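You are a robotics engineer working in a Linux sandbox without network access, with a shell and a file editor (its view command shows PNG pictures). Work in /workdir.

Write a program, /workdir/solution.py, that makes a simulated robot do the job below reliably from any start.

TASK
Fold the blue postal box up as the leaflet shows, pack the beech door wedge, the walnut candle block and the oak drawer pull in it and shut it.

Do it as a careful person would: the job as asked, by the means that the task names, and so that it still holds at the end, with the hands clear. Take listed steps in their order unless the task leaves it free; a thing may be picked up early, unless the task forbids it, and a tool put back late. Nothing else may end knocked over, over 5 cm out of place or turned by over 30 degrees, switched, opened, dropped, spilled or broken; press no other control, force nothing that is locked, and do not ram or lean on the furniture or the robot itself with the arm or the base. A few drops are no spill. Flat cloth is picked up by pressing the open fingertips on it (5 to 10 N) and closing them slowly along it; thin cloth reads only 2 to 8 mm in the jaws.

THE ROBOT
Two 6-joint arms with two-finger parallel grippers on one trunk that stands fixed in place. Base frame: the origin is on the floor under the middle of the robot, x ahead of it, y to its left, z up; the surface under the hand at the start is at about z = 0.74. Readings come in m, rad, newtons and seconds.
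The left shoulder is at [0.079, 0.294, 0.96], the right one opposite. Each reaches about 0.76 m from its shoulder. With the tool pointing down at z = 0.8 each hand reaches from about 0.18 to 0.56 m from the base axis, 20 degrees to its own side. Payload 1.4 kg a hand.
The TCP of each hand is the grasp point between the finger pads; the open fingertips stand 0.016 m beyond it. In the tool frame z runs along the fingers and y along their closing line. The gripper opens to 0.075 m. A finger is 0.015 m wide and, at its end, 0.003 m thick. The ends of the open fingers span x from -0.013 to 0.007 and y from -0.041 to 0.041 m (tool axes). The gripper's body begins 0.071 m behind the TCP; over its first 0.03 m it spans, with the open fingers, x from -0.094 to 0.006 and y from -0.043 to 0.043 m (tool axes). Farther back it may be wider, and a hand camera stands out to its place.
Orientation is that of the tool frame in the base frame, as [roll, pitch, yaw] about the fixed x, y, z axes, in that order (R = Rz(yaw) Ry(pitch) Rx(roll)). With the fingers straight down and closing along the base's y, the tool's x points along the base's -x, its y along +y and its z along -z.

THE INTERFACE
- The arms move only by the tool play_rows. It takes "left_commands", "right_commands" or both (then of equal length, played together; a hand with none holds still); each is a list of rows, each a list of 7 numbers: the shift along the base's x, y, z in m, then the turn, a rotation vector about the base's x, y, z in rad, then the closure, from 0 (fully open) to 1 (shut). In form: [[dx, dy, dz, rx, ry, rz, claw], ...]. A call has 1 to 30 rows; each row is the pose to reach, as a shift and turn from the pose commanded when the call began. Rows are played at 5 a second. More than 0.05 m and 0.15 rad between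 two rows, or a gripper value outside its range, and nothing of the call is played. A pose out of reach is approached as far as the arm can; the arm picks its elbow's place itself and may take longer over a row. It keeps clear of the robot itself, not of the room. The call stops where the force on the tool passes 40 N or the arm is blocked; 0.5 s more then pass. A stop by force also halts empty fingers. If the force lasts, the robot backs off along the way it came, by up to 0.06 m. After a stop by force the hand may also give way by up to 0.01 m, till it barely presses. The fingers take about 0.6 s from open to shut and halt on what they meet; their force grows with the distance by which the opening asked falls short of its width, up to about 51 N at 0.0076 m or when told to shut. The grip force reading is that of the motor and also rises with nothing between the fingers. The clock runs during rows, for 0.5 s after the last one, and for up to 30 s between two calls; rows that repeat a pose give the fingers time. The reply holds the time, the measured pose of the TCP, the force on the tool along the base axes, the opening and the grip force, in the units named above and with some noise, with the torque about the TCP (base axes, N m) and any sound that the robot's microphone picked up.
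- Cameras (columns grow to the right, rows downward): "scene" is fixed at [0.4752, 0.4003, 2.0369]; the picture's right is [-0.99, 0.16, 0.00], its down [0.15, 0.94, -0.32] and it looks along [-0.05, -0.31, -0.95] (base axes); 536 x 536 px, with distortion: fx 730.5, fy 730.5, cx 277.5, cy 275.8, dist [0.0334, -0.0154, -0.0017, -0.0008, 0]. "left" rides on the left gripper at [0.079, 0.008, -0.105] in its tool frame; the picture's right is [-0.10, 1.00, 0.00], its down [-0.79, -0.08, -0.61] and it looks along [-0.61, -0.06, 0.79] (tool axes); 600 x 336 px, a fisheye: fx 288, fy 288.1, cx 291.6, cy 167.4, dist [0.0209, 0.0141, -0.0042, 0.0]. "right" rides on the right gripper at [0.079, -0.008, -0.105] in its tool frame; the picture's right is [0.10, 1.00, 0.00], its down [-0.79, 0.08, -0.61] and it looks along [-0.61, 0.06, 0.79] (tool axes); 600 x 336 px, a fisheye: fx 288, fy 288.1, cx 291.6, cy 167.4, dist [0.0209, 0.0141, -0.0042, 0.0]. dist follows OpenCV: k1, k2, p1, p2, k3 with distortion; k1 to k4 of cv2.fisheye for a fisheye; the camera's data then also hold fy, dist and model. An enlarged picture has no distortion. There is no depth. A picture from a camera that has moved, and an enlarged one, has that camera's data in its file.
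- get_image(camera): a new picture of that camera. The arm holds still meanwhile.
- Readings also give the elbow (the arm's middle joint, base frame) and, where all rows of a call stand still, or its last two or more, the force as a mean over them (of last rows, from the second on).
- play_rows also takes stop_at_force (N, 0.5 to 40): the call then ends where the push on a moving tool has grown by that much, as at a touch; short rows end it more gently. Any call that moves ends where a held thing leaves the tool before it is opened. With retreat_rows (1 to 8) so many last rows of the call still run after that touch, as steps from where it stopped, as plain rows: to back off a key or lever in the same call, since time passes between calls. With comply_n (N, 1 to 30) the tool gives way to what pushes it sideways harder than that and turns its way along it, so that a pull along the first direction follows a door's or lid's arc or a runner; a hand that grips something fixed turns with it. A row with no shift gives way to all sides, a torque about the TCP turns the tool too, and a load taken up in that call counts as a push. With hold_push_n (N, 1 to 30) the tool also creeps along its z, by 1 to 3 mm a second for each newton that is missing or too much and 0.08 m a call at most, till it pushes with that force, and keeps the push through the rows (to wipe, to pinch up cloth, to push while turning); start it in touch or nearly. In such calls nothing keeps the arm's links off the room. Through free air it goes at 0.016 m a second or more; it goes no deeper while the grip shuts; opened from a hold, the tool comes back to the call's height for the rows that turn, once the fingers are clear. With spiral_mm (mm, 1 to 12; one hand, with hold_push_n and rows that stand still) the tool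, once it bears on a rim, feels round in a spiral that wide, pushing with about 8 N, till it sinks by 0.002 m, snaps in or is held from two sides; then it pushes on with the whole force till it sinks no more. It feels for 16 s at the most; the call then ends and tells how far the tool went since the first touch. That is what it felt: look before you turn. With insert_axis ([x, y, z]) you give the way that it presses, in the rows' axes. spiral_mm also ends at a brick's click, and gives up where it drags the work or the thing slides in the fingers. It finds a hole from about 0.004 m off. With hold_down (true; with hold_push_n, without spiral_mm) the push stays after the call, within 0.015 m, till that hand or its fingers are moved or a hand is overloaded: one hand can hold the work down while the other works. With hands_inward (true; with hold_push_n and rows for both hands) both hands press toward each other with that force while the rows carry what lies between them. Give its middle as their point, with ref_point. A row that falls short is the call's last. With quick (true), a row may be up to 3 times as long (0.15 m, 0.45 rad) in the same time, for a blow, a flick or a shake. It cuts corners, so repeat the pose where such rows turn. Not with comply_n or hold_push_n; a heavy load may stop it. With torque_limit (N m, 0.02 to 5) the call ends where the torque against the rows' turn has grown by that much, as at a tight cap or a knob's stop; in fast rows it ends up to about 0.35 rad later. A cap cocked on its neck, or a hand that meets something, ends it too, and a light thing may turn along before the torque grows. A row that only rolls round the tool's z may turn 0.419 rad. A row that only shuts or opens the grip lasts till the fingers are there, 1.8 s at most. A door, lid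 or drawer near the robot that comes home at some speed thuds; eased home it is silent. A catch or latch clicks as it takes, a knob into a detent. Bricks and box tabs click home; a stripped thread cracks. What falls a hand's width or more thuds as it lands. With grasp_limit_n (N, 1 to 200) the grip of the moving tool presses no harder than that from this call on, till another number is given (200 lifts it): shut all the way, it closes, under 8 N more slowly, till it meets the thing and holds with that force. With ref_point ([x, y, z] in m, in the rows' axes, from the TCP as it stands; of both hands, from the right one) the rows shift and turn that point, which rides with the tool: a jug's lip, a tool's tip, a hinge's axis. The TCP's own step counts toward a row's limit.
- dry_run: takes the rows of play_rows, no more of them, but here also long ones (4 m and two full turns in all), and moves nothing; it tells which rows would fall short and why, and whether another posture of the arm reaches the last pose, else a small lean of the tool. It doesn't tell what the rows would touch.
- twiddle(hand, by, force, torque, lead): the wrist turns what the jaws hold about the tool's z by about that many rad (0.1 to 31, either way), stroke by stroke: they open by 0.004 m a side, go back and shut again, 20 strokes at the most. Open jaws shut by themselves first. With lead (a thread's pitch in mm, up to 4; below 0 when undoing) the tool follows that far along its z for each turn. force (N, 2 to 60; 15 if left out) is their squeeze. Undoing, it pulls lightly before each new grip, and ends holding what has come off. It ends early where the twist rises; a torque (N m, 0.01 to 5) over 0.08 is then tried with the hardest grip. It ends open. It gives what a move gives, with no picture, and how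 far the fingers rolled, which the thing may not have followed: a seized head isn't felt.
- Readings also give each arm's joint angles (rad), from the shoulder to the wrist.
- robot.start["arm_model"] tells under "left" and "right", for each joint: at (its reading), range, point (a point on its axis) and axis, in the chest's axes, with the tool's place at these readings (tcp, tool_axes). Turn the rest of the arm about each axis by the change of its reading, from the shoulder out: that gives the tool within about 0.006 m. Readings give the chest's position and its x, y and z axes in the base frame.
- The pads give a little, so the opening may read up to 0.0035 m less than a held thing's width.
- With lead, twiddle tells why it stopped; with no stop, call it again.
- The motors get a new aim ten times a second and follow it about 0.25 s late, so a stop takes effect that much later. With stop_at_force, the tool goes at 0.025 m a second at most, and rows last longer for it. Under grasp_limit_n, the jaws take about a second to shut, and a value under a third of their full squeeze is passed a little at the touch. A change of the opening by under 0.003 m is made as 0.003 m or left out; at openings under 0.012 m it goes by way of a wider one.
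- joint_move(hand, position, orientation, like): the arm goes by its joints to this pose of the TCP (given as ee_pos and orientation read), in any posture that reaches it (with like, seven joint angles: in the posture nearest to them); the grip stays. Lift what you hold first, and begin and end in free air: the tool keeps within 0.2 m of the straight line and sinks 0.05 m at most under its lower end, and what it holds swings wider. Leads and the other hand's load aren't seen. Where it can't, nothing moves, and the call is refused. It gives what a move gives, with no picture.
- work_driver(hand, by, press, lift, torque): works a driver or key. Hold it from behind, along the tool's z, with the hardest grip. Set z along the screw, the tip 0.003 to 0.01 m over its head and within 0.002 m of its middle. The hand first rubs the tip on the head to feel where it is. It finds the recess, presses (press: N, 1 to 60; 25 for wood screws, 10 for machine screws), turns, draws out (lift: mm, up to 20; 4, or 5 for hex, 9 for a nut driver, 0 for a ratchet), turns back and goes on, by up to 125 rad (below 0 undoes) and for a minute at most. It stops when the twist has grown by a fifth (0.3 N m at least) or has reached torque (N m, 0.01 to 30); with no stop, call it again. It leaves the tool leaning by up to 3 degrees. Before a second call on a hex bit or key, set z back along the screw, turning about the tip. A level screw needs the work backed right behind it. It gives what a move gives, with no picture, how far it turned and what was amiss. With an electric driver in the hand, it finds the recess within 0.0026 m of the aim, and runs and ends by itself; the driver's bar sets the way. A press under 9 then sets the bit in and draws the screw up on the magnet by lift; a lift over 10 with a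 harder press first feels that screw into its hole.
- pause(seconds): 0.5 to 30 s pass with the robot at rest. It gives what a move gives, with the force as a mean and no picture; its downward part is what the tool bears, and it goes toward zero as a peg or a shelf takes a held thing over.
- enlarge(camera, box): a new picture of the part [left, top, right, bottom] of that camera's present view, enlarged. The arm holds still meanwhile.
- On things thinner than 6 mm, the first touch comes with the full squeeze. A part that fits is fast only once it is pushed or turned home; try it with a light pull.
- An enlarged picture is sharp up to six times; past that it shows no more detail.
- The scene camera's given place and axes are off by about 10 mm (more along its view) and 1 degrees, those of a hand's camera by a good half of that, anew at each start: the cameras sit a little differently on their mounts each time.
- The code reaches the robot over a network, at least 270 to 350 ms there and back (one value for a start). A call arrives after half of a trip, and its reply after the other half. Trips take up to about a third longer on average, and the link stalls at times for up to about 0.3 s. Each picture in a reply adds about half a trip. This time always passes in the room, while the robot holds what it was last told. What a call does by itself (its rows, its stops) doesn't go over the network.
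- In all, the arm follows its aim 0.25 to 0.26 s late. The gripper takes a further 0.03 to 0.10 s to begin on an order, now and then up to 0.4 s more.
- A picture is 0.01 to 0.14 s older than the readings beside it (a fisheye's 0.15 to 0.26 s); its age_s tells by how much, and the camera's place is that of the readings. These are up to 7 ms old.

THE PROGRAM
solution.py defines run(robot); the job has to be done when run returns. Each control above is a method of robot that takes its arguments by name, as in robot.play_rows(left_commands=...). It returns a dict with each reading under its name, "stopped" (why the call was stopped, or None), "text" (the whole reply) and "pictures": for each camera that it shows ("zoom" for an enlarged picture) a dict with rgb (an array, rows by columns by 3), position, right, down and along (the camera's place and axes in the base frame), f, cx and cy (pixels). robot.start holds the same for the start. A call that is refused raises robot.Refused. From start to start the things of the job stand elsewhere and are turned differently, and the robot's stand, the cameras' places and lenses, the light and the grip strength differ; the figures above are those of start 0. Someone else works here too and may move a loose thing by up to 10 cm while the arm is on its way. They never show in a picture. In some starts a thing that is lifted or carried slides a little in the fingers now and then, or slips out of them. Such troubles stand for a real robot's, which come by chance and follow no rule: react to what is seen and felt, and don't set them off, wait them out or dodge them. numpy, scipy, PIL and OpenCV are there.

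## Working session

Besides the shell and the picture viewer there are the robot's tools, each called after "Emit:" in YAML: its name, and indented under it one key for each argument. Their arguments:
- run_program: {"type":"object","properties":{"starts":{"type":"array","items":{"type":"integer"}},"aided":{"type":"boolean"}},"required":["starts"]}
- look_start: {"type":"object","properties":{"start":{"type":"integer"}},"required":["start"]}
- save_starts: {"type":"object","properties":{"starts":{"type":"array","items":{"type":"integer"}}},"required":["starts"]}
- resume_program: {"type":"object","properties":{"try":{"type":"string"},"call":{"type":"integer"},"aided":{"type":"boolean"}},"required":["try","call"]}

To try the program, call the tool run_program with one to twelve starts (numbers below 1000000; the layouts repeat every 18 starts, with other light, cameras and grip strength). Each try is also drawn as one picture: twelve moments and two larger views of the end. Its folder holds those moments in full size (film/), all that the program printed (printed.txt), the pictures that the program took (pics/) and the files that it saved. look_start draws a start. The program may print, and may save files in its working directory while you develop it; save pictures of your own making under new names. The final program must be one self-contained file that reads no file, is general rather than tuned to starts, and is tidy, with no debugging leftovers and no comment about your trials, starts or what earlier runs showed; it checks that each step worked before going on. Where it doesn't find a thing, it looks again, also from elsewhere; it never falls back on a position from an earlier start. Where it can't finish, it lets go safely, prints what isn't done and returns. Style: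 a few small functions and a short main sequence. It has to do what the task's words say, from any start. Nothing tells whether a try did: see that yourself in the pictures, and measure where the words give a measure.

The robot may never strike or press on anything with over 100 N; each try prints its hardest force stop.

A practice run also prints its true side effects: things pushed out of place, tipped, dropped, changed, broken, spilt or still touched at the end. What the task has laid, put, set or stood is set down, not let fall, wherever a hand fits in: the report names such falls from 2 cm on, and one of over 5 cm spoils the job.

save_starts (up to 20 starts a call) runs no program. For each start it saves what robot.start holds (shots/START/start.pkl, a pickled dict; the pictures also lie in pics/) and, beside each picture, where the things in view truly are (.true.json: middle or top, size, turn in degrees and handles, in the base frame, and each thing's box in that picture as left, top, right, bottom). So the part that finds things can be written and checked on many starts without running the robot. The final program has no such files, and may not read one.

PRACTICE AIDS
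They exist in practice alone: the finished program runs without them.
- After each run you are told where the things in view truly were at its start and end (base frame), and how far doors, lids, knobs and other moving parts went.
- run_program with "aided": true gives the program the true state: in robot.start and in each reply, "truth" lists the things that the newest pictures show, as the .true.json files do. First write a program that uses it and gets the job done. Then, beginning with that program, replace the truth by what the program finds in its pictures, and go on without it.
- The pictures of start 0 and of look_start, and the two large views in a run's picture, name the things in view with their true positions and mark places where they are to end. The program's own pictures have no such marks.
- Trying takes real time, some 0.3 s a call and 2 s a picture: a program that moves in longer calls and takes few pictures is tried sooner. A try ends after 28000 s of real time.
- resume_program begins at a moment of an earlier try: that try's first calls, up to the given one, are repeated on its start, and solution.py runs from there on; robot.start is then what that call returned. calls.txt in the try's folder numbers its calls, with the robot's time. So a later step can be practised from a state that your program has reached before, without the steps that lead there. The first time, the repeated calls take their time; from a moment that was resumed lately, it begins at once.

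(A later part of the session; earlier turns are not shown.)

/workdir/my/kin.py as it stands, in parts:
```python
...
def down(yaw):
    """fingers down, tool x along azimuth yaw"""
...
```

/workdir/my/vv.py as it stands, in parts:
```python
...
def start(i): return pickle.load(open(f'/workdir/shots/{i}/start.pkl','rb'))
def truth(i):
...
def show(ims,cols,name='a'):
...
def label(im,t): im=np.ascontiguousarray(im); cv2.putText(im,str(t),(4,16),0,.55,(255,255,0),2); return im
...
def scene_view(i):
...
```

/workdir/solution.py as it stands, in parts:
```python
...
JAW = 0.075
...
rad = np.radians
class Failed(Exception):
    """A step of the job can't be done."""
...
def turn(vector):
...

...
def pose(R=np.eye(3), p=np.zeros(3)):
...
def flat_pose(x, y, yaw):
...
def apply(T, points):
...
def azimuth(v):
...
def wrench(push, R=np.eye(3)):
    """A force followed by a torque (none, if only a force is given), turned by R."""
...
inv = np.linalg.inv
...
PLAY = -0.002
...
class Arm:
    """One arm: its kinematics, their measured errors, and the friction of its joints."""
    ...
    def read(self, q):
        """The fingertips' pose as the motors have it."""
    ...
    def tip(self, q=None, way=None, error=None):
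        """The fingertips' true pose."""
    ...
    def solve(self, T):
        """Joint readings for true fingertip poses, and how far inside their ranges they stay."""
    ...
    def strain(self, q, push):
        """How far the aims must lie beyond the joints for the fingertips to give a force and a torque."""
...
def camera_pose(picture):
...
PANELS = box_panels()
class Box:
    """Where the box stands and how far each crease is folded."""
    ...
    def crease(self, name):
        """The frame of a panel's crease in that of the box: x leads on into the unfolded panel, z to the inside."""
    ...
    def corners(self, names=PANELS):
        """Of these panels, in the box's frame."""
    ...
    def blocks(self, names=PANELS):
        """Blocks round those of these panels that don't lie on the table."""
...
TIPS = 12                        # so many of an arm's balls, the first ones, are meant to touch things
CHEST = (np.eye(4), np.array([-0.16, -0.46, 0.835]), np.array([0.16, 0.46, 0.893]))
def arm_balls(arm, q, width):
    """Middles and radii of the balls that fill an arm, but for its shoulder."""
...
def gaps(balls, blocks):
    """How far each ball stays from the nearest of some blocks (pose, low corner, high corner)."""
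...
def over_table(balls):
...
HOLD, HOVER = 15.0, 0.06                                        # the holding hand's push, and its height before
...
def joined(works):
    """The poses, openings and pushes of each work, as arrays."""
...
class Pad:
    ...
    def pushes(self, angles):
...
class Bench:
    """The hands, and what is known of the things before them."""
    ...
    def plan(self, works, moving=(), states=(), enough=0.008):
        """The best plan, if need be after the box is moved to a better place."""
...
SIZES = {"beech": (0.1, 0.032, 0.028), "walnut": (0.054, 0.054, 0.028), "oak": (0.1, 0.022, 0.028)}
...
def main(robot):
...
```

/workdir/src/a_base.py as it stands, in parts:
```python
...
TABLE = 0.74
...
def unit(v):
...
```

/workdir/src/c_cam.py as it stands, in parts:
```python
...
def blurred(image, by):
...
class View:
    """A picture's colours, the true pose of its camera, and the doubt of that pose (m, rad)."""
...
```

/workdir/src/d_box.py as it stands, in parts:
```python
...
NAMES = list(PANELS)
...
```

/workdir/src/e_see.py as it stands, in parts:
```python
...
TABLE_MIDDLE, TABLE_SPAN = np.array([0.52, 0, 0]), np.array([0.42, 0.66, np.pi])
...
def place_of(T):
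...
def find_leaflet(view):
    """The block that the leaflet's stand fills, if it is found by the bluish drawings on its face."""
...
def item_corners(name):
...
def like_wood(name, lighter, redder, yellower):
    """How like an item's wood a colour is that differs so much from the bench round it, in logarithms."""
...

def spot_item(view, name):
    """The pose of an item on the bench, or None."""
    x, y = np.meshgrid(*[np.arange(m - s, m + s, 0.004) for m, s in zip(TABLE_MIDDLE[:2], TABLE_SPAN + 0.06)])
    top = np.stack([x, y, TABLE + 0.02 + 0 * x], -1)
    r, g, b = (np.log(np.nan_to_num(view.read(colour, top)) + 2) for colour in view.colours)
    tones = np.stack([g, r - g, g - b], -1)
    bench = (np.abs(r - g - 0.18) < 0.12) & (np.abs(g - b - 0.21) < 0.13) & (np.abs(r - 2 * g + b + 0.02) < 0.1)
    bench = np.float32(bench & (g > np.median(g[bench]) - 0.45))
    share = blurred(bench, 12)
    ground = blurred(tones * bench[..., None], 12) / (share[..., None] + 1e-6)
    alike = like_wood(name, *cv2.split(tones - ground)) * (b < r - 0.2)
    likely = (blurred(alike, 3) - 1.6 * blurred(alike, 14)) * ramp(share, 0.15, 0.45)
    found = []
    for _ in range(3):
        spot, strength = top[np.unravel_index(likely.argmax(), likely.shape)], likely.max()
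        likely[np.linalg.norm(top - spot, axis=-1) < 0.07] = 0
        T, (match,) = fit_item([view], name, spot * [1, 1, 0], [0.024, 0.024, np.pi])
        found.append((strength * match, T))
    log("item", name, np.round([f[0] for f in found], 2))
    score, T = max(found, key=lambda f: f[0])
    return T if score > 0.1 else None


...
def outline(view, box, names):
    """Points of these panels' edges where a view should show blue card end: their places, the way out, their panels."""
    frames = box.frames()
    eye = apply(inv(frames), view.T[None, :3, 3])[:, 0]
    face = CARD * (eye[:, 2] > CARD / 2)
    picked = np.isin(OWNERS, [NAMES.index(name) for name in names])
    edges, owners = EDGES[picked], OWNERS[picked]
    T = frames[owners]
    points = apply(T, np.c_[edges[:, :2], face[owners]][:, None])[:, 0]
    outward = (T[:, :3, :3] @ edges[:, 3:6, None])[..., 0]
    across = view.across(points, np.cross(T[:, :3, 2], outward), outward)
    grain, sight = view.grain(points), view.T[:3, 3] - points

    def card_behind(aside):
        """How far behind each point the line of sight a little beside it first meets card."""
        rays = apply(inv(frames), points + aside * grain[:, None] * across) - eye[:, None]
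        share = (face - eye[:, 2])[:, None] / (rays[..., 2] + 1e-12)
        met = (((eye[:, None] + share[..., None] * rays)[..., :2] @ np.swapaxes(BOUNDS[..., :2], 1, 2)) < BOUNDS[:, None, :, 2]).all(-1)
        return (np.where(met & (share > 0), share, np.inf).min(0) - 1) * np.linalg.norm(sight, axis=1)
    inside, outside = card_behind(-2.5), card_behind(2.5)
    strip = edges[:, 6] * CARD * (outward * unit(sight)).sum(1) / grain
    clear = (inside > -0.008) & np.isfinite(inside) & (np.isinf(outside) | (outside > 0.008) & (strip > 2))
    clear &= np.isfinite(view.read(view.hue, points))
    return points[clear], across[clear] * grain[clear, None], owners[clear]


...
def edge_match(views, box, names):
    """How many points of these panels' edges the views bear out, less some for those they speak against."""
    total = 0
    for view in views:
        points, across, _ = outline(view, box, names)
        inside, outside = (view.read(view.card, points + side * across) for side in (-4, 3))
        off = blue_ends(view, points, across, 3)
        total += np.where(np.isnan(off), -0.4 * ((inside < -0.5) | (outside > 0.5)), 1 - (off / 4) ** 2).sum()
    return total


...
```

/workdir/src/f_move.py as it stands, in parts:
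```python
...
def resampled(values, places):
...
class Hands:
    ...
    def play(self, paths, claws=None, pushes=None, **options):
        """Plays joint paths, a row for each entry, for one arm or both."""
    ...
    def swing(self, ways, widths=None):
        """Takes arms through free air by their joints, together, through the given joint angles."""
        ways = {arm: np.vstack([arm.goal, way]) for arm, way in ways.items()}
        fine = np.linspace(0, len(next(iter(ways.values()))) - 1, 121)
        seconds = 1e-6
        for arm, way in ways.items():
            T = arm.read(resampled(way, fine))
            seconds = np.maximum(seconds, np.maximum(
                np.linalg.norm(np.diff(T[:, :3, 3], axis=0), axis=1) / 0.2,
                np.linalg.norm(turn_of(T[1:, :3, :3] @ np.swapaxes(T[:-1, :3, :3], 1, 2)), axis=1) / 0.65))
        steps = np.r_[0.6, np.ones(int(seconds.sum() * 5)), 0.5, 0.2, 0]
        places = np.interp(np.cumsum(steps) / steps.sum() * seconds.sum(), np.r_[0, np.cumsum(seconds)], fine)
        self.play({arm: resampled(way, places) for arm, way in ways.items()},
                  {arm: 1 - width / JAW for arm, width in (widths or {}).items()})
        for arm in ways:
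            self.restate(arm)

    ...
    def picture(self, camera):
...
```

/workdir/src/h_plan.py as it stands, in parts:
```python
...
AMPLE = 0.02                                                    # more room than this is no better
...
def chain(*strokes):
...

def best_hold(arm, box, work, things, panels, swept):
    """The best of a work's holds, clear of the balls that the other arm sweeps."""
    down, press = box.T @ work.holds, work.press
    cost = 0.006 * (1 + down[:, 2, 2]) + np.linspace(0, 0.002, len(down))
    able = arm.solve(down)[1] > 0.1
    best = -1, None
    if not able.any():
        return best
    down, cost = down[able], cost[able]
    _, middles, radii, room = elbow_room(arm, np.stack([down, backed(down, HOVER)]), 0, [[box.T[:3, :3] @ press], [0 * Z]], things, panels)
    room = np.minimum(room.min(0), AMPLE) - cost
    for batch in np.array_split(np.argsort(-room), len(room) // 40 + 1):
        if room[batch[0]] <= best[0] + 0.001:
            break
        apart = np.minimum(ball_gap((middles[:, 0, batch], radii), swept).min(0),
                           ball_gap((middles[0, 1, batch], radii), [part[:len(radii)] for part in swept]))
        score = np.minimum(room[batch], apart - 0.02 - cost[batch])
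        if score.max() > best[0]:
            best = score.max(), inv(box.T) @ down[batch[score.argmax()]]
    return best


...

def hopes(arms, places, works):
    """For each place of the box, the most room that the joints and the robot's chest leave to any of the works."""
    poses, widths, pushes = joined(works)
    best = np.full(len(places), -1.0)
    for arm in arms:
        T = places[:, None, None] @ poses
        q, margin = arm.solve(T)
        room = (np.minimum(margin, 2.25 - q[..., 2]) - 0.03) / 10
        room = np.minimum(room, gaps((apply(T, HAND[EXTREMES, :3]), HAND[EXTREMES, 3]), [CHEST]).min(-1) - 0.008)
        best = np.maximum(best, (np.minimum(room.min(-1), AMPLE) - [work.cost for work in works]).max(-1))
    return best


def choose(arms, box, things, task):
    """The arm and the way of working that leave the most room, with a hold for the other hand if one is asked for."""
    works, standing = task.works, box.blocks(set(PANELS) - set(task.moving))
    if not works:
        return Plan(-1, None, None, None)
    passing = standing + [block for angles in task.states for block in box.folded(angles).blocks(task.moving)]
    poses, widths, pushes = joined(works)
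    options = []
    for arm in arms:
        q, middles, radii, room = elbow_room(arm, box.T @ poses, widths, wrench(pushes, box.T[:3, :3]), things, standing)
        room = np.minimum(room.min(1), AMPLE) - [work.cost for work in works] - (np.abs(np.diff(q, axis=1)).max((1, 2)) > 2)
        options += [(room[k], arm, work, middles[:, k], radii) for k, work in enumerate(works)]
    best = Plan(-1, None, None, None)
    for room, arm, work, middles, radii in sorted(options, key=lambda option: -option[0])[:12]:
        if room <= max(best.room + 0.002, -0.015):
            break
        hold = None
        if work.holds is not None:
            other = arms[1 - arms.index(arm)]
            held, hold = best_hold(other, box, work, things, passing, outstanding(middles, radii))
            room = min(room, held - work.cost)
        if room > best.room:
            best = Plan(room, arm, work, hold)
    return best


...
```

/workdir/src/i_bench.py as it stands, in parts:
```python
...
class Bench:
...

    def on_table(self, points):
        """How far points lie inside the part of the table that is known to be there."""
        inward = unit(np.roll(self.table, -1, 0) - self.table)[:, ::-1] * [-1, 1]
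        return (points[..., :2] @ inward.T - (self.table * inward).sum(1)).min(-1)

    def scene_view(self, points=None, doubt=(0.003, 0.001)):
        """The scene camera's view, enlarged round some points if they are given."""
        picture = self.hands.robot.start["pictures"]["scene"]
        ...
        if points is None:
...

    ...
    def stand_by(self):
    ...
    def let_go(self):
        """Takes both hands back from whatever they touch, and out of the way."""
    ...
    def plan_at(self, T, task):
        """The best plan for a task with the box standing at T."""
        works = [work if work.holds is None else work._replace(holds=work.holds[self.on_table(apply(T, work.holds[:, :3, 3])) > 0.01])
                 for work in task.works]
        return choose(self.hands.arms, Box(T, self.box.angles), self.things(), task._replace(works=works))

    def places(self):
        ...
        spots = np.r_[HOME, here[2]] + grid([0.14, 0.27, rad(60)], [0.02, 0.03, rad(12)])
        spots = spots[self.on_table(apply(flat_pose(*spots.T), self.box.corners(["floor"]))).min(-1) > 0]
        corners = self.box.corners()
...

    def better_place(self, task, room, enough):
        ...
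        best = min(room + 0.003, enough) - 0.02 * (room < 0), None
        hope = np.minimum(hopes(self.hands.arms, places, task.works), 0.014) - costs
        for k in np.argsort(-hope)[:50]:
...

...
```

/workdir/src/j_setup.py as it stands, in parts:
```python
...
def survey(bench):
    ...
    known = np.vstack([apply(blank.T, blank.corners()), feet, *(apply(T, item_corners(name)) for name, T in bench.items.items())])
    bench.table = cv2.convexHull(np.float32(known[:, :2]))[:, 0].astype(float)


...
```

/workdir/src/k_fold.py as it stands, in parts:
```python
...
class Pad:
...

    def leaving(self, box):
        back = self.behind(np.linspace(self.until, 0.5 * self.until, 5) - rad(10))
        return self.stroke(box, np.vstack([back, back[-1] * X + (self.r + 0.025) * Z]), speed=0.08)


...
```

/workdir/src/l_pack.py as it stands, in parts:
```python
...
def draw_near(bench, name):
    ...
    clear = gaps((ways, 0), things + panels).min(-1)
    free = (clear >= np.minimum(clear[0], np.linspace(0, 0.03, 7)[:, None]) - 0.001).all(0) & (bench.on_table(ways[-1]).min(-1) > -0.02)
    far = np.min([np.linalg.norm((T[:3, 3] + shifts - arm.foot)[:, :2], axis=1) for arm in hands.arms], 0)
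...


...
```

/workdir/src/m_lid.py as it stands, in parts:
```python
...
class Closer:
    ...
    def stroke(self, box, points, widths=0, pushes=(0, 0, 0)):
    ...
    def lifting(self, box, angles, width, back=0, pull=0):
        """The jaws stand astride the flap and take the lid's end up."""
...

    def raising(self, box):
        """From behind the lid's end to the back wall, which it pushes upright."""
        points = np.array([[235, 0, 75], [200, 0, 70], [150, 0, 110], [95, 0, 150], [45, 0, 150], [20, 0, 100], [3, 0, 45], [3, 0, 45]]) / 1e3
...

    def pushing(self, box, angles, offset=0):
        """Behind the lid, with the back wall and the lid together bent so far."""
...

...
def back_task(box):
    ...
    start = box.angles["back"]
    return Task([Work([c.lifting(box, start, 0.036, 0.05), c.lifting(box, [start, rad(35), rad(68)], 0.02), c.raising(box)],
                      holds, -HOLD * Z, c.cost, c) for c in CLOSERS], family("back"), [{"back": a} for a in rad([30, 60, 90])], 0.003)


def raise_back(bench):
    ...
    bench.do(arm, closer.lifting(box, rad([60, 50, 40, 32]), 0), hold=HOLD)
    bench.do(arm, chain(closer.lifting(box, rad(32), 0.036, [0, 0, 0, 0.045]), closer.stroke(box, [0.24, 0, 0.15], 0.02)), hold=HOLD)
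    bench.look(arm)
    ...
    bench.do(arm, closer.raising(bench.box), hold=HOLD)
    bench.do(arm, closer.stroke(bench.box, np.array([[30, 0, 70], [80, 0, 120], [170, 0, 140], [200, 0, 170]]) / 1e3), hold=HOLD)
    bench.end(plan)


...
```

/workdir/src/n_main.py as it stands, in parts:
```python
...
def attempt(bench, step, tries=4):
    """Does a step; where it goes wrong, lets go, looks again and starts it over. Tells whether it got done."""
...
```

```bash
cd /workdir && python3 - <<'E'
def sub(path, old, new, count=1):
    s=open(path).read(); assert old in s, (path, old); open(path,'w').write(s.replace(old,new,count))
sub('src/f_move.py','''        self.play({arm: resampled(way, places) for arm, way in ways.items()},
                  {arm: 1 - width / JAW for arm, width in (widths or {}).items()})
        for arm in ways:
''','''        reply = self.play({arm: resampled(way, places) for arm, way in ways.items()},
                          {arm: 1 - width / JAW for arm, width in (widths or {}).items()})
        if reply["stopped"] and "left the tool" not in reply["stopped"]:
            raise Failed("an arm was stopped on its way")
        for arm in ways:
''')
E
cp src/dev.py src_old2/dev.py; cat > src/dev.py <<'E'


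# ---------------------------------------------------------------- DEV
import pickle, time, os, traceback
np.set_printoptions(precision=3, suppress=True, linewidth=220)
_DEV = dict(calls=0, t=0.0, truth={}, last=None, G=None, seen=set(), help=True, dump=True, notes=True, t0=time.time())
def log(*a):
    line = f"[{_DEV['calls']} {_DEV['t']:.0f}s] " + " ".join(f"{x:.3f}" if isinstance(x, float) else str(x) for x in a)
    with open("log.txt", "a") as f: f.write(line + "\n")
_NAMES = {'right side':'side+','left side':'side-','right front ear':'front ear+','left front ear':'front ear-','right back ear':'back ear+','left back ear':'back ear-',
 'front wall':'front','wall top':'rim','inner wall':'inner','back wall':'back','lid':'lid','lid flap':'flap','right lid wing':'wing+','left lid wing':'wing-'}
class Spy:
    def __init__(s, robot):
        s.r = robot; s.start = robot.start; s.Refused = robot.Refused; s.note(robot.start)
    def note(s, r):
        _DEV['t'] = r.get('t', _DEV['t']); _DEV['last'] = {k: v for k, v in r.items() if k != 'pictures'}
        _DEV['seen'] = set()
        for t in r.get('truth') or []:
            n = t['name'].replace('blue postal box ', ''); n = _NAMES.get(n, n); _DEV['truth'][n] = t; _DEV['seen'].add(n)
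    def __getattr__(s, n):
        def f(**k):
            try: r = getattr(s.r, n)(**k)
            except s.Refused as e: _DEV['calls'] += 1; log('REFUSED', n, e); raise
            _DEV['calls'] += 1; s.note(r)
            ex = [l for l in r['text'].split('\n') if not l.startswith(('left', 'right', 't:', 'taken', 'chest', 'stops so')) or 'short' in l]
            if any(ex) and n not in ('enlarge', 'get_image'): log('TEXT', ex)
            if n == 'joint_move': log('joint_move', k['hand'])
            return r
        return f
def tr(*names):
    T = _DEV['truth']; b = T.get('blue postal box')
    if not b: return ''
    now = {n: round(T[n]['now']) for n in PANELS if n in T}; now['box'] = (*np.round(np.array(b['centre'][:2])*1e3).astype(int).tolist(), b['yaw'], b['tilt'])
    old = _DEV.get('told', {}) if not names else {}; _DEV['told'] = now
    return " ".join(f"{n.replace(' ear','E')}={v}{'' if n in _DEV['seen'] or n == 'box' else '?'}" for n, v in now.items() if v != old.get(n, 0))
def true_box():
    T = _DEV['truth']; b = T['blue postal box']
    ang = {n: rad(T[n]['now']) for n in PANELS if n in T}
    x0 = np.r_[b['centre'][:2], rad(b['yaw'])]
    m = Box(np.eye(4), ang); P = [np.zeros(2)]; Q = [b['centre'][:2]]
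    for n in PANELS:
        if n in T and n in _DEV['seen'] and 'pivot' in T[n] and n[:4] != 'wing' and 'ear' not in n and abs(m.crease(n)[2,3]) < .003:
            P.append(m.crease(n)[:2, 3]); Q.append(T[n]['pivot'][:2])
    P = np.c_[np.array(P), np.zeros(len(P))]
    x = least_squares(lambda x: np.r_[(apply(flat_pose(*x), P)[:, :2] - Q).ravel(), (x[2]-x0[2])*.05], x0).x
    return Box(flat_pose(*x), ang)
def true_items():
    G = np.eye(4) if _DEV['G'] is None else _DEV['G']
    return {n.split()[0]: G @ flat_pose(*t['centre'][:2], rad(t['yaw'])) for n, t in _DEV['truth'].items() if n.split()[0] in SIZES}
def keep(name, B):
    r = B.hands.robot; B.hands.robot = None
    pickle.dump((_DEV, B, {c: r.start['pictures'][c] for c in r.start['pictures']}), open(f"ck_{name}.pkl", "wb")); B.hands.robot = r
    log("CHECKPOINT", name, "call", _DEV['calls'], 'real %.0f' % (time.time() - _DEV['t0']), tr(1))
class _U(pickle.Unpickler):
    def find_class(s, m, n):
        return globals()[n] if n in globals() and isinstance(globals()[n], type) and not m.startswith(('numpy', 'scipy')) else super().find_class(m, n)
def load(path, robot):
    d, B, pics = _U(open(path, "rb")).load(); _DEV.update({k: v for k, v in d.items() if k not in ('help', 'dump', 'notes', 't0')})
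    B.hands.robot = Spy(robot); B.hands.robot.start = dict(robot.start, pictures=pics)
    return B
def publish():
    import sys, types
    m = types.ModuleType(Arm.__module__); m.__dict__.update(globals()); sys.modules[Arm.__module__] = m
def describe(plan):
    if plan.arm is None: return ''
    d=lambda T: "p%s cam %.0f lean %.0f to %.0f" % (np.round(T[:3,3]*1e3), np.degrees(azimuth(T[:3,0])), np.degrees(np.arccos(-T[2,2])), np.degrees(azimuth(-T[:3,2])))
    return plan.arm.side + ' ' + d(plan.work.strokes[0].poses[0]) + ('' if plan.hold is None else ' HOLD ' + d(plan.hold))
def _note(B, arm, s):
    p = apply(inv(B.box.T), arm.tip()[:3, 3])
    if _DEV['notes']: log('  at', np.round(p*1e3).astype(int), 'off', np.round((p - s.poses[-1][:3, 3])*1e3).astype(int), 'w%.0f' % (arm.width*1e3), tr())
_do, _both, _look, _track, _fit_item, _slide, _calibrate = Bench.do, Bench.do_both, Bench.look, track, fit_item, slide, calibrate
def do_(B, arm, s, **k):
    r = _do(B, arm, s, **k); _note(B, arm, s); return r
def both_(B, strokes):
    _both(B, strokes)
    for arm, s in strokes.items(): _note(B, arm, s)
def raw(v): return (v.picture, v.T, v.doubt)
def truth_now():
    if 'blue postal box' not in _DEV['truth'] or _DEV['G'] is None: return None
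    b = true_box(); return Box(_DEV['G'] @ b.T, b.angles)
def track(views, box, guesses):
    t = time.process_time(); r = _track(views, box, guesses)
    _DEV['tracked'] = ([raw(v) for v in views], box, guesses, r, time.process_time() - t); return r
def look_(B, arm=None):
    _DEV['seen_any'] = set(); prior = B.box
    try: moved = _look(B, arm)
    finally:
        T = truth_now(); views, box, guesses, (got, share), secs = _DEV.pop('tracked')
        if _DEV['dump']: pickle.dump((views, box, guesses, T, _DEV['seen'], got, share), open('look_%04d.pkl' % _DEV['calls'], 'wb'))
    if T is None:
        log('look share %.2f moved %.0f' % (share, moved*1e3), ' '.join('%s=%.0f' % (n.replace(' ear','E'), np.degrees(a)) for n, a in B.box.angles.items() if abs(a - _DEV.get('shown', {}).get(n, 0)) > rad(2))); _DEV['shown'] = dict(B.box.angles)
        return moved
    e = place_of(inv(T.T) @ B.box.T); bad = {n: np.degrees(B.box.angles[n] - T.angles[n]) for n in NAMES[1:] if n in _DEV['seen']}
    far = np.abs(e * [1, 1, .1]).max() > .005 or any(abs(v) > (20 if n in ('rim', 'inner') else 8) for n, v in bad.items())
    log('LOOK' if far else 'look', 'share %.2f %.1fs moved %.0f err %.1f %.1f %.1f' % (share, secs, moved*1e3, e[0]*1e3, e[1]*1e3, np.degrees(e[2])),
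        ' '.join('%s%+.0f' % (n.replace(' ear','E')+':', v) for n, v in bad.items() if abs(v) > (8 if n in ('rim', 'inner') else 2.5)), '|', tr())
    if far and _DEV['help']:
        B.box = Box(T.T, B.box.angles | {n: T.angles[n] for n in bad})
        moved = np.abs(apply(inv(prior.T) @ T.T, prior.corners()) - prior.corners()).max()
    return moved
def fit_item(views, name, middle, span, taken=()):
    r = _fit_item(views, name, middle, span, taken); T = true_items().get(name)
    if _DEV['G'] is not None and (len(views) > 1 or views[0].picture['f'] > 1000):
        if _DEV['dump']: pickle.dump(([raw(v) for v in views], name, middle, span, taken, T, r), open('item_%04d.pkl' % _DEV['calls'], 'wb'))
        if T is not None: log('   item err', name, np.round(place_of(inv(T) @ r[0]) * [1e3, 1e3, 57.3]), [(t['centre'][2], t.get('tilt')) for n, t in _DEV['truth'].items() if n.startswith(name)])
    return r
def slide(B, goal):
    log('SLIDE from', place_of(B.box.T) * [1, 1, 57.3], 'to', place_of(goal) * [1, 1, 57.3]); _DEV['slides'] = _DEV.get('slides', 0) + 1
    _slide(B, goal); log('slid', place_of(inv(goal) @ B.box.T) * [1e3, 1e3, 57.3])
Bench.do, Bench.do_both, Bench.look = do_, both_, look_
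_print = print
def print(*a): log('PRINT', *a)
def steps(B, first, last=99):
    for k, (what, step) in list(enumerate(STEPS))[first:last + 1]:
        log('STEP', k, what)
        if not attempt(B, step): log('FAILED', what); return False
        if k == 0 and 'blue postal box' in _DEV['truth']:
            _DEV['G'] = B.box.T @ inv(true_box().T); log('G', place_of(inv(true_box().T) @ B.box.T) * [1e3, 1e3, 57.3], {n: np.round(place_of(inv(true_items().get(n, T)) @ T) * [1e3, 1e3, 57.3]) for n, T in B.items.items()})
        keep(str(k), B)
    if last > 8: B.let_go(); B.hands.picture('scene'); log('DONE', tr(1))
    return True
def run(robot):
    publish()
    try: main(robot)
    except Exception: log(traceback.format_exc()); _print(traceback.format_exc()[-400:])
def why(arm, T, width, push, things, panels):
    q, margin = arm.solve(T); aim = q + arm.strain(q, push)
    balls, aimed = arm_balls(arm, q, width), arm_balls(arm, aim, width)
    lim = np.minimum(q - arm.range[:, 0], arm.range[:, 1] - q)
    parts = dict(joint=(np.minimum.reduce([margin, arm.margin(aim), 2.25 - q[..., 2]]) - .03) / 10, card=np.minimum(gaps(balls, panels), over_table(balls))[..., TIPS:].min(-1) + .004,
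        things=gaps(balls, things).min(-1) - .008, chest=gaps(aimed, [CHEST]).min(-1) - .008, give=(0.135 - np.linalg.norm(aimed[0][..., 0, :] - balls[0][..., 0, :], axis=-1)) / 2)
    k = min(parts, key=lambda k: parts[k].min()); i = parts[k].argmin()
    return '%s %.0f@%d%s' % (k, parts[k].min() * 1e3, i, ' j%d' % (lim[i].argmin() + 1 if lim[i].min() < .2 else 0) if k == 'joint' else '')
def whys(B, task, T=None, top=6):
    box = Box(B.box.T if T is None else T, B.box.angles); poses, widths, pushes = joined(task.works); out = []
    for arm in B.hands.arms:
        for k, w in enumerate(task.works):
            out.append((why(arm, box.T @ poses[k], widths[k], wrench(pushes[k], box.T[:3, :3]), B.things(), box.blocks(set(PANELS) - set(task.moving))), arm.side[0], k))
    return sorted(out, key=lambda o: -float(o[0].split()[1].split('@')[0]))[:top]
E
cat > b.sh <<'E'
#!/bin/bash
# usage: b.sh 'python statement(s) for main(robot)'
cd /workdir; cat src/[a-z]_*.py src/dev.py > solution.py; printf 'def main(robot):\n    %s\n' "$1" >> solution.py
python3 -c "
import runpy; runpy.run_path('solution.py')" && python3 -m pyflakes solution.py 2>/dev/null | grep -v "redefinition\|imported but" | head
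E
cat > my/off.py <<'E'
"""offline: exec the sources, then a snippet"""
import os,sys,numpy as np
os.makedirs('/tmp/mock',exist_ok=True); os.chdir('/tmp/mock')
import glob
src=''.join(open(f).read() for f in sorted(glob.glob('/workdir/src/[a-z]_*.py')))+open('/workdir/src/dev.py').read()+open('/workdir/my/vv.py').read()+open('/workdir/my/mock.py').read()
open('/tmp/mock/all.py','w').write(src)
G={'__name__':'<run_path>'}; exec(compile(src,'/tmp/mock/all.py','exec'),G)
G['print']=print; G['log']=lambda *a:print(*[('%.3f'%x if isinstance(x,float) else x) for x in a]); G['publish']()
exec(compile(open('/workdir/'+sys.argv[1]).read() if len(sys.argv)>1 else sys.stdin.read(),'snip','exec'),G)
E
cat > my/mock.py <<'E'
class MockRobot:
    Refused=KeyError
    def __init__(s,start={}): s.start=start; s.t=0; s.n=0; s.H=None
    def rep(s): s.n+=1; return dict(stopped=None,text='',pictures={'zoom':None,'left':None,'right':None,'scene':None},t=s.t)
    def play_rows(s,**k):
        r=s.rep()
        for a in s.H.arms:
            rows=k.get(a.side+'_commands')
            if rows is None: continue
            rows=np.array(rows); assert len(rows)<=30 and np.isfinite(rows).all()
            d=np.diff(np.vstack([np.zeros(7),rows]),axis=0); assert np.linalg.norm(d[:,:3],axis=1).max()<.05
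            T=a.read(a.aim)@pose(p=[0,0,-.018]); T=pose(turn(rows[-1,3:6])@T[:3,:3],T[:3,3]+rows[-1,:3])@pose(p=[0,0,.018])
            r.update({a.side+'_joint angles':np.insert(a.goal+(a.error[3]+PLAY)*-a.way,2,0),a.side+'_grip_width':max(.075*(1-rows[-1,6]),.025*s.__dict__.get('holding',0)),a.side+'_force':[0,0,0]}); n=len(rows)
        s.t+=n*.2+.85; r['t']=s.t
        return r
    def pause(s,seconds): s.t+=seconds; return s.rep()
    def __getattr__(s,n): return lambda **k:s.rep()
def mock_mode():
    def look(B,arm=None):
        a=B.box.angles; B.guesses=[]
        for n in a:
            if n[:4]=='wing' and a[n]>rad(80): a[n]=rad(98)
        if a['inner']>1: B.hands.clicks=2; a.update(ROLLED)
        if a['lid']>1: a.update(SHUT)
        return 0
    Bench.look=look; Bench.hand_view=lambda *a:None; Bench.scene_view=lambda *a:None; _DEV['notes']=False
    globals().update(refit=lambda B,name,*a:True, holds_item=lambda arm:True, keep=lambda *a:None)
def ck(run,name):
    R=MockRobot(); B=load(glob.glob('/workdir/runs/%03d_*'%run)[0]+'/ck_%s.pkl'%name,R); R.H=B.hands; return B
def mock_bench(i):
    s=start(i); R=MockRobot(s); B=Bench(R); R.H=B.hands; b,it=truth(i); B.margin=0
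    v=scene_view(i) or View(s['pictures']['scene'],camera_pose(s['pictures']['scene']))
    B.box=Box(flat_pose(*b)); B.leaflet=find_leaflet(v); B.items={n:flat_pose(*p) for n,p in it.items()}
    feet = apply(B.leaflet[0][0] @ inv(LEAFLET_FACE), [[x, y, 0] for x in (-0.21, 0.21) for y in (0, 0.15)])
    known = np.vstack([apply(B.box.T, B.box.corners()), feet, *(apply(T, item_corners(name)) for name, T in B.items.items())])
    B.table = cv2.convexHull(np.float32(known[:, :2]))[:, 0].astype(float)
    B.stand_by(); return B
def rehearse(B,first=1,last=8,verbose=False):
    out=[]; t0=time.time(); old=log
    def lg(*a):
        if verbose: old(*a)
        if a[0]=='STEP': out.append('|')
        if a[0]=='plan' and a[1]!=['floor']: out.append('%.0f'%(a[2]*1e3))
        if a[0]=='SLIDE from': out.append('S(%.0f,%.0f,%.0f)'%tuple(a[3]*[100,100,1]))
        if a[0]=='carry': out.append('%s%.0f'%(a[1][0],a[2]*1e3))
        if a[0]=='draw': out.append('D%.0f'%(a[3]*1e3))
        if a[0]=='route' and a[3]>.003: out.append('r%.0f'%(a[3]*1e3))
        if a[0]=='FAILED': out.append('FAILED')
    globals().update(log=lg, print=lambda *a: out.append('!'+str(a[0])[:20]))
    try: steps(B,first,last)
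    finally: globals().update(log=old, print=_print)
    R=getattr(B.hands.robot,'r',B.hands.robot) if isinstance(B.hands.robot,Spy) else B.hands.robot
    return ' '.join(out)+' t=%.0f calls=%d cpu=%.0f'%(R.t,R.n,time.time()-t0)
E
cat > my/m2.py <<'E'
mock_mode(); lg=log
for i in map(int,sys.argv[2:]):
    log=lambda *a:None
    B=mock_bench(i); p=place_of(B.box.T)*[100,100,57.3]
    print(i,'(%.0f,%.0f,%.0f)'%tuple(p),rehearse(B),flush=True)
E
sed -i '1i import sys' my/m2.py; ./b.sh 'steps(Bench(Spy(robot)),0,1)'; python3 my/off.py my/m2.py 6
```

```text
6 (36,-2,153) | 19 19 | 18 16 5 S(36,3,141) 16 -9 S(40,3,153) 18 | 15 | 17 | 18 7 -2 S(42,3,165) 12 | -8 S(40,6,177) 5 | o9 b2 w-18 D13 w9 | 18 t=554 calls=191 cpu=16
```

```bash
cd /workdir && (python3 my/off.py my/m2.py 0 1 2 3 4 5 7 8 9 > /tmp/m_a.txt 2>&1 &) ; sleep 2; python3 my/off.py my/m2.py 10 11 12 13 14 15 16 17 > /tmp/m_b.txt 2>&1; sleep 25; cat /tmp/m_a.txt /tmp/m_b.txt | cut -c1-330
```

```text
0 (32,-5,152) | 19 19 | 18 16 4 S(38,0,176) 15 3 S(38,3,164) 18 | 17 | 17 | 17 15 10 | -7 S(40,3,-172) 12 | o2 b-4 w9 | 19 t=526 calls=181 cpu=8
1 (38,-14,101) | 19 19 | 2 S(42,-3,41) 19 3 S(40,-6,41) 12 14 3 S(40,-6,29) 18 | 17 | 17 | 10 4 S(40,-6,17) 17 3 S(38,-9,5) 14 | -9 S(34,-9,-7) 10 | o9 b-6 S(38,-6,-7) b1 w-4 | 18 t=592 calls=206 cpu=12
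2 (46,-3,140) | 19 17 | 18 16 5 S(44,-3,176) 19 -1000 S(40,-18,-172) 12 | 12 | 12 | 19 19 17 | 11 !a hand can't reach 11 !a hand can't reach 11 !a hand can't reach 11 !a hand can't reach FAILED t=471 calls=150 cpu=6
3 (44,-1,124) | 19 19 | 18 17 3 S(42,0,172) 12 7 | 17 | 17 | 20 18 11 | 6 | o9 b-19 D10 b-1 w2 | 18 t=509 calls=173 cpu=10
4 (36,22,-168) | 17 18 | 19 1 S(42,12,-180) 16 -3 S(46,12,-180) 14 -1000 S(40,3,-180) 18 | 18 | 13 | 20 17 11 | 16 | o9 b9 w10 | 19 t=532 calls=181 cpu=6
5 (33,19,178) | 17 -0 S(38,9,178) 19 | 19 8 5 S(40,3,178) 15 -7 S(42,3,166) 17 | 18 | 17 | 20 18 16 | -9 S(42,3,178) 16 | o9 b9 w10 | 18 t=543 calls=188 cpu=8
7 (40,-18,156) | 19 19 | 19 6 -1000 S(48,-18,180) 19 -1000 S(44,-18,-168) 18 | 10 | 11 | 19 18 17 | 6 !a hand can't reach 6 !a hand can't reach 6 !a hand can't reach 6 !a hand can't reach FAILED t=478 calls=149 cpu=6
8 (38,-20,119) | 19 19 | 2 12 -0 S(34,-12,131) 15 -1000 S(42,-9,143) 16 5 S(42,-15,155) 17 | 14 | 11 | 19 2 S(46,-6,155) 18 11 | -2 S(42,-3,179) 14 | o9 b-2 w10 | 19 t=584 calls=202 cpu=11
9 (36,-18,-146) | 18 9 | 10 2 S(42,-18,-170) 14 9 4 S(44,-18,-170) 14 | 11 | 12 | 19 18 17 | 7 | o9 b-10 S(40,0,178) b10 w5 | 19 t=543 calls=183 cpu=11
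10 (39,-12,150) | 19 19 | 18 5 S(36,-18,150) 17 -1000 S(44,-15,114) 15 -9 S(44,-3,54) 18 | 14 | 12 | 20 2 S(42,-3,30) 12 -3 S(38,-12,6) 13 | -1000 S(54,-15,54) -54 !the hands have no ro -53 S(32,-21,-6) -15 S(34,-21,-18) 5 | o5 b-8 S(36,-21,-6) b4 w-45 D10 w2 | 17 t=662 calls=229 cpu=37
11 (44,-8,125) | 19 19 | 16 7 3 S(42,-9,161) 13 -1000 S(38,-21,-175) 12 | 11 | 11 | 19 18 11 | 10 !a hand can't reach 11 !a hand can't reach 10 !a hand can't reach 10 !a hand can't reach FAILED t=479 calls=151 cpu=6
12 (52,-25,163) | 15 6 S(50,-21,163) 13 | 18 8 4 S(48,-21,163) 8 -1000 S(46,-27,163) 0 | -61 S(48,-21,163) -6 | -33 !the hands have no ro -34 !the hands have no ro -33 !the hands have no ro -33 !the hands have no ro FAILED t=300 calls=92 cpu=6
13 (35,-13,121) | 19 19 | 15 1 S(28,-12,157) 14 -7 S(32,-12,157) 8 -1000 S(40,-15,109) -6 S(42,-9,109) 13 | -1000 S(36,-9,97) 13 | -1000 S(40,-3,37) 16 | 17 -7 S(34,-9,1) 14 10 | -6 S(30,-12,-11) 4 | o-21 S(36,-12,1) o-1 b10 w-4 | 18 t=630 calls=221 cpu=16
14 (35,-13,130) | 19 19 | 11 -1 S(38,-9,94) 4 -7 S(38,-9,106) 3 1 S(38,-12,118) 17 -13 S(40,-21,142) 13 | 13 | 11 | 4 S(40,-6,166) 19 10 1 S(44,-6,166) 9 | 7 | o-5 S(42,-6,-170) o3 b10 w8 | 16 t=616 calls=215 cpu=12
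15 (39,-14,162) | 19 19 | 19 15 -1000 S(42,-9,114) 13 -8 S(44,-6,54) 18 | 14 | 11 | 19 -2 S(42,-6,30) 12 -2 S(46,-12,30) 12 | -1000 S(32,-27,-18) -7 S(38,-24,-30) 7 | o0 b-207 D8 b-5 S(40,-6,-6) b10 w5 | 19 t=618 calls=210 cpu=20
16 (42,-12,143) | 19 19 | 17 5 S(42,-9,167) 19 -1000 S(42,-6,143) 17 -1000 S(38,-24,179) 11 | 7 | -1 S(38,-18,179) 17 | 20 7 -0 S(48,-3,179) 14 | 16 | o8 b-7 S(38,-18,-157) b1 w-11 D10 w-3 | 1 S(42,-9,179) 19 t=619 calls=211 cpu=21
17 (34,-17,138) | 19 19 | 16 -6 S(40,-9,174) 19 -14 S(44,-6,-174) 12 -1000 S(36,-15,-174) 8 | 16 | 17 | 19 5 S(42,-9,-174) 18 8 | 17 | o5 b-11 S(40,-21,-162) b4 w-9 D10 w9 | 5 t=585 calls=198 cpu=19
```

View /workdir/my/top1.png

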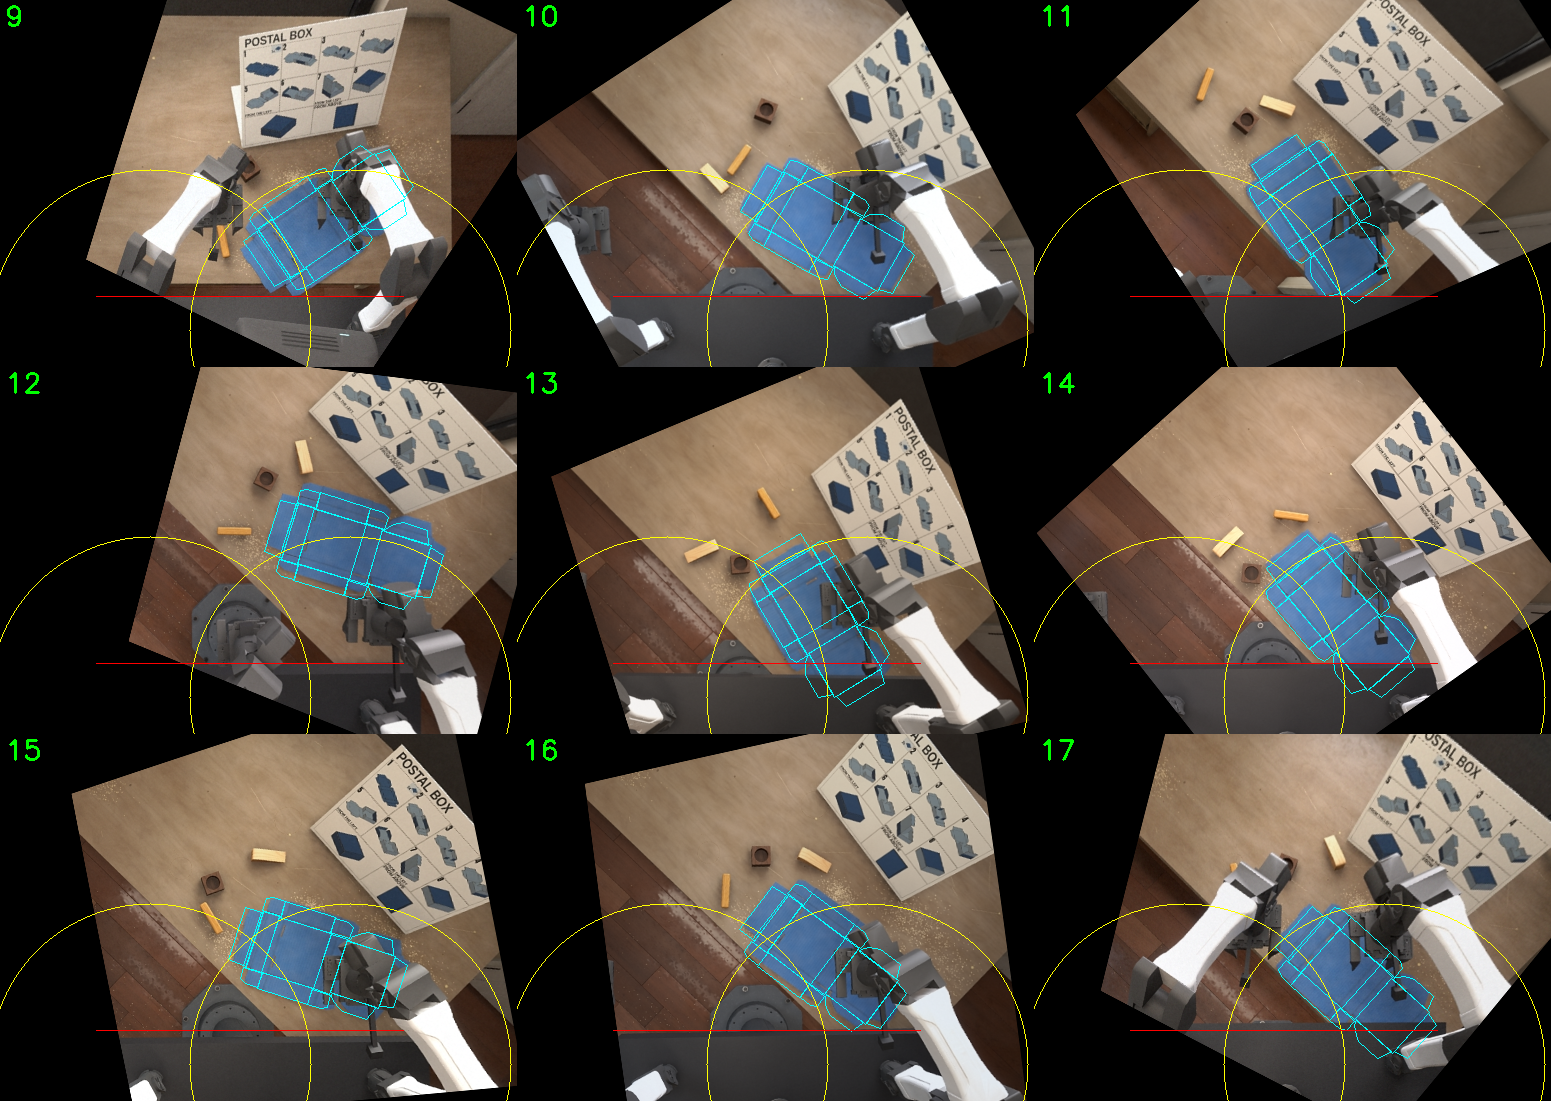

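```bash
cd /workdir && python3 - <<'E'
def sub(path, old, new, count=1):
    s=open(path).read(); assert old in s, (path, old); open(path,'w').write(s.replace(old,new,count))
sub('src/e_see.py','''def spot_item(view, name):
    """The pose of an item on the bench, or None."""
    x, y = np.meshgrid(*[np.arange(m - s, m + s, 0.004) for m, s in zip(TABLE_MIDDLE[:2], TABLE_SPAN + 0.06)])
    top = np.stack([x, y, TABLE + 0.02 + 0 * x], -1)
    r, g, b = (np.log(np.nan_to_num(view.read(colour, top)) + 2) for colour in view.colours)
    tones = np.stack([g, r - g, g - b], -1)
    bench = (np.abs(r - g - 0.18) < 0.12) & (np.abs(g - b - 0.21) < 0.13) & (np.abs(r - 2 * g + b + 0.02) < 0.1)
    bench = np.float32(bench & (g > np.median(g[bench]) - 0.45))
    share = blurred(bench, 12)
    ground = blurred(tones * bench[..., None], 12) / (share[..., None] + 1e-6)
    alike = like_wood(name, *cv2.split(tones - ground)) * (b < r - 0.2)
''','''def from_above(view, height):
    """Points of a level plane over the table, their lightness, redness and yellowness, and which have the bench's colour."""
    x, y = np.meshgrid(*[np.arange(m - s, m + s, 0.004) for m, s in zip(TABLE_MIDDLE[:2], TABLE_SPAN + 0.06)])
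    top = np.stack([x, y, TABLE + height + 0 * x], -1)
    r, g, b = (np.log(np.nan_to_num(view.read(colour, top)) + 2) for colour in view.colours)
    bench = (np.abs(r - g - 0.18) < 0.12) & (np.abs(g - b - 0.21) < 0.13) & (np.abs(r - 2 * g + b + 0.02) < 0.1)
    return top, np.stack([g, r - g, g - b], -1), np.float32(bench & (g > np.median(np.r_[g[bench], 5]) - 0.45))


def hull(points):
    return cv2.convexHull(np.float32(points[:, :2]))[:, 0].astype(float)


def inside(polygon, points):
    """How far points lie inside a convex polygon."""
    inward = unit(np.roll(polygon, -1, 0) - polygon)[:, ::-1] * [-1, 1]
    return (points[..., :2] @ inward.T - (polygon * inward).sum(1)).min(-1)


def find_table(view, known):
    """The outline of the table round some points that are known to be on it."""
    top, _, bench = from_above(view, 0)
    within = inside(hull(known), top)
    broad = (blurred(bench, 2.5) > 0.85) & (within > -0.13)
    labels = cv2.connectedComponents(np.uint8(broad | (within > 0)))[1]
    return cv2.approxPolyDP(np.float32(hull(top[labels == labels.flat[within.argmax()]])), 0.004, True)[:, 0].astype(float)


def spot_item(view, name):
    """The pose of an item on the bench, or None."""
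    top, tones, bench = from_above(view, 0.02)
    share = blurred(bench, 12)
    ground = blurred(tones * bench[..., None], 12) / (share[..., None] + 1e-6)
    alike = like_wood(name, *cv2.split(tones - ground)) * (tones[..., 1] + tones[..., 2] > 0.2)
''')
sub('src/j_setup.py','''    bench.table = cv2.convexHull(np.float32(known[:, :2]))[:, 0].astype(float)''','''    bench.table = find_table(view, known)''')
sub('my/mock.py','''cv2.convexHull(np.float32(known[:, :2]))[:, 0].astype(float)''','''find_table(v, known); B.v=v; B.known=hull(known)''')
sub('my/mock.py','''    B.stand_by(); return B''','''    if park: B.stand_by()
    return B''')
sub('my/mock.py','def mock_bench(i):','def mock_bench(i,park=True):')
s=open('src/i_bench.py').read()
a=s.index('    def on_table'); b=s.index('    def scene_view'); s=s[:a]+s[b:]
s=s.replace('''        works = [work if work.holds is None else work._replace(holds=work.holds[self.on_table(apply(T, work.holds[:, :3, 3])) > 0.01])
                 for work in task.works]
        return choose(self.hands.arms, Box(T, self.box.angles), self.things(), task._replace(works=works))''','''        return choose(self.hands.arms, Box(T, self.box.angles), self.things(), self.table, task)''')
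s=s.replace('self.on_table(apply(flat_pose','inside(self.table, apply(flat_pose').replace('hopes(self.hands.arms, places, task.works)','hopes(self.hands.arms, places, self.table, task.works)')
open('src/i_bench.py','w').write(s)
sub('src/l_pack.py','bench.on_table(ways[-1]).min(-1) > -0.02','inside(bench.table, ways[-1]).min(-1) > 0')
sub('src/h_plan.py','def best_hold(arm, box, work, things, panels, swept):','def best_hold(arm, box, work, things, table, panels, swept):')
sub('src/h_plan.py','able = arm.solve(down)[1] > 0.1','able = (arm.solve(down)[1] > 0.1) & (inside(table, down[:, :3, 3]) > 0.005)')
sub('src/h_plan.py','''def hopes(arms, places, works):
    """For each place of the box, the most room that the joints and the robot's chest leave to any of the works."""''','''def backing(table, T, pushes):
    """The room that the table's edge leaves to fingertips that press down hard."""
    return np.where(pushes[..., 2] < -10, (inside(table, T[..., :3, 3]) - 0.015) / 2, 1)


def hopes(arms, places, table, works):
    """For each place of the box, the most room that the joints, the table and the robot's chest leave to any of the works."""''')
sub('src/h_plan.py','''        room = (np.minimum(margin, 2.25 - q[..., 2]) - 0.03) / 10
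''','''        room = np.minimum((np.minimum(margin, 2.25 - q[..., 2]) - 0.03) / 10, backing(table, T, pushes))
''')
sub('src/h_plan.py','def choose(arms, box, things, task):','def choose(arms, box, things, table, task):')
sub('src/h_plan.py','''        room = np.minimum(room.min(1), AMPLE) - [work.cost for work in works] - (np.abs(np.diff(q, axis=1)).max((1, 2)) > 2)
''','''        room = np.minimum(room, backing(table, box.T @ poses, pushes)).min(1)
        room = np.minimum(room, AMPLE) - [work.cost for work in works] - (np.abs(np.diff(q, axis=1)).max((1, 2)) > 2)
''')
sub('src/h_plan.py','best_hold(other, box, work, things, passing,','best_hold(other, box, work, things, table, passing,')
sub('src/e_see.py','''        inside, outside = card_behind''' if False else '''    inside, outside = card_behind(-2.5), card_behind(2.5)''','''    inner, outer = card_behind(-2.5), card_behind(2.5)''')
sub('src/e_see.py','''(inside > -0.008) & np.isfinite(inside) & (np.isinf(outside) | (outside > 0.008) & (strip > 2))''','''(inner > -0.008) & np.isfinite(inner) & (np.isinf(outer) | (outer > 0.008) & (strip > 2))''')
sub('src/e_see.py','''inside, outside = (view.read(view.card''','''inner, outer = (view.read(view.card''')
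sub('src/e_see.py','''((inside < -0.5) | (outside > 0.5))''','''((inner < -0.5) | (outer > 0.5))''')
sub('src/m_lid.py','''    def pushing(self, box, angles, offset=0):''','''    def leaving(self, box):
        return self.stroke(box, np.array([[30, 0, 70], [80, 0, 120], [150, 0, 140], [175, 0, 165]]) / 1e3)

    def pushing(self, box, angles, offset=0):''')
sub('src/m_lid.py','''closer.stroke(bench.box, np.array([[30, 0, 70], [80, 0, 120], [170, 0, 140], [200, 0, 170]]) / 1e3)''','closer.leaving(bench.box)')
sub('src/m_lid.py','''c.lifting(box, [start, rad(35), rad(68)], 0.02), c.raising(box)],
                      holds,''','''c.lifting(box, [start, rad(35), rad(68)], 0.02), c.freeing(box),
                       c.raising(box), c.leaving(box)], holds,''')
sub('src/m_lid.py','''    def raising(self, box):
        """From behind''','''    def freeing(self, box):
        return self.lifting(box, rad(32), 0.036, [0, 0, 0, 0.045])

    def raising(self, box):
        """From behind''')
sub('src/m_lid.py','''chain(closer.lifting(box, rad(32), 0.036, [0, 0, 0, 0.045]), closer.stroke(box, [0.24, 0, 0.15], 0.02))''','closer.freeing(box)')
E
python3 my/off.py <<'E'
log=lambda *a:None; ims=[]
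for i in list(range(18))+[30,48,29,47,27,45]:
    B=mock_bench(i,False); v=B.v
    x,y=np.meshgrid(np.arange(1.0,.08,-.004),np.arange(.5,-.7,-.004),indexing='ij'); P=np.stack([x,y,TABLE+0*x],-1)
    im=np.uint8(np.stack([np.nan_to_num(v.read(c,P)) for c in v.colours],-1)); im=np.ascontiguousarray(im)
    for poly,c in ((B.table,(0,255,0)),(B.known,(255,0,255))):
        cv2.polylines(im,[np.int32(np.c_[(.5-poly[:,1])/.004,(1-poly[:,0])/.004])],True,c,1)
    ims.append(label(im,i))
show(ims,6)
E
```

```text
(no output)
```

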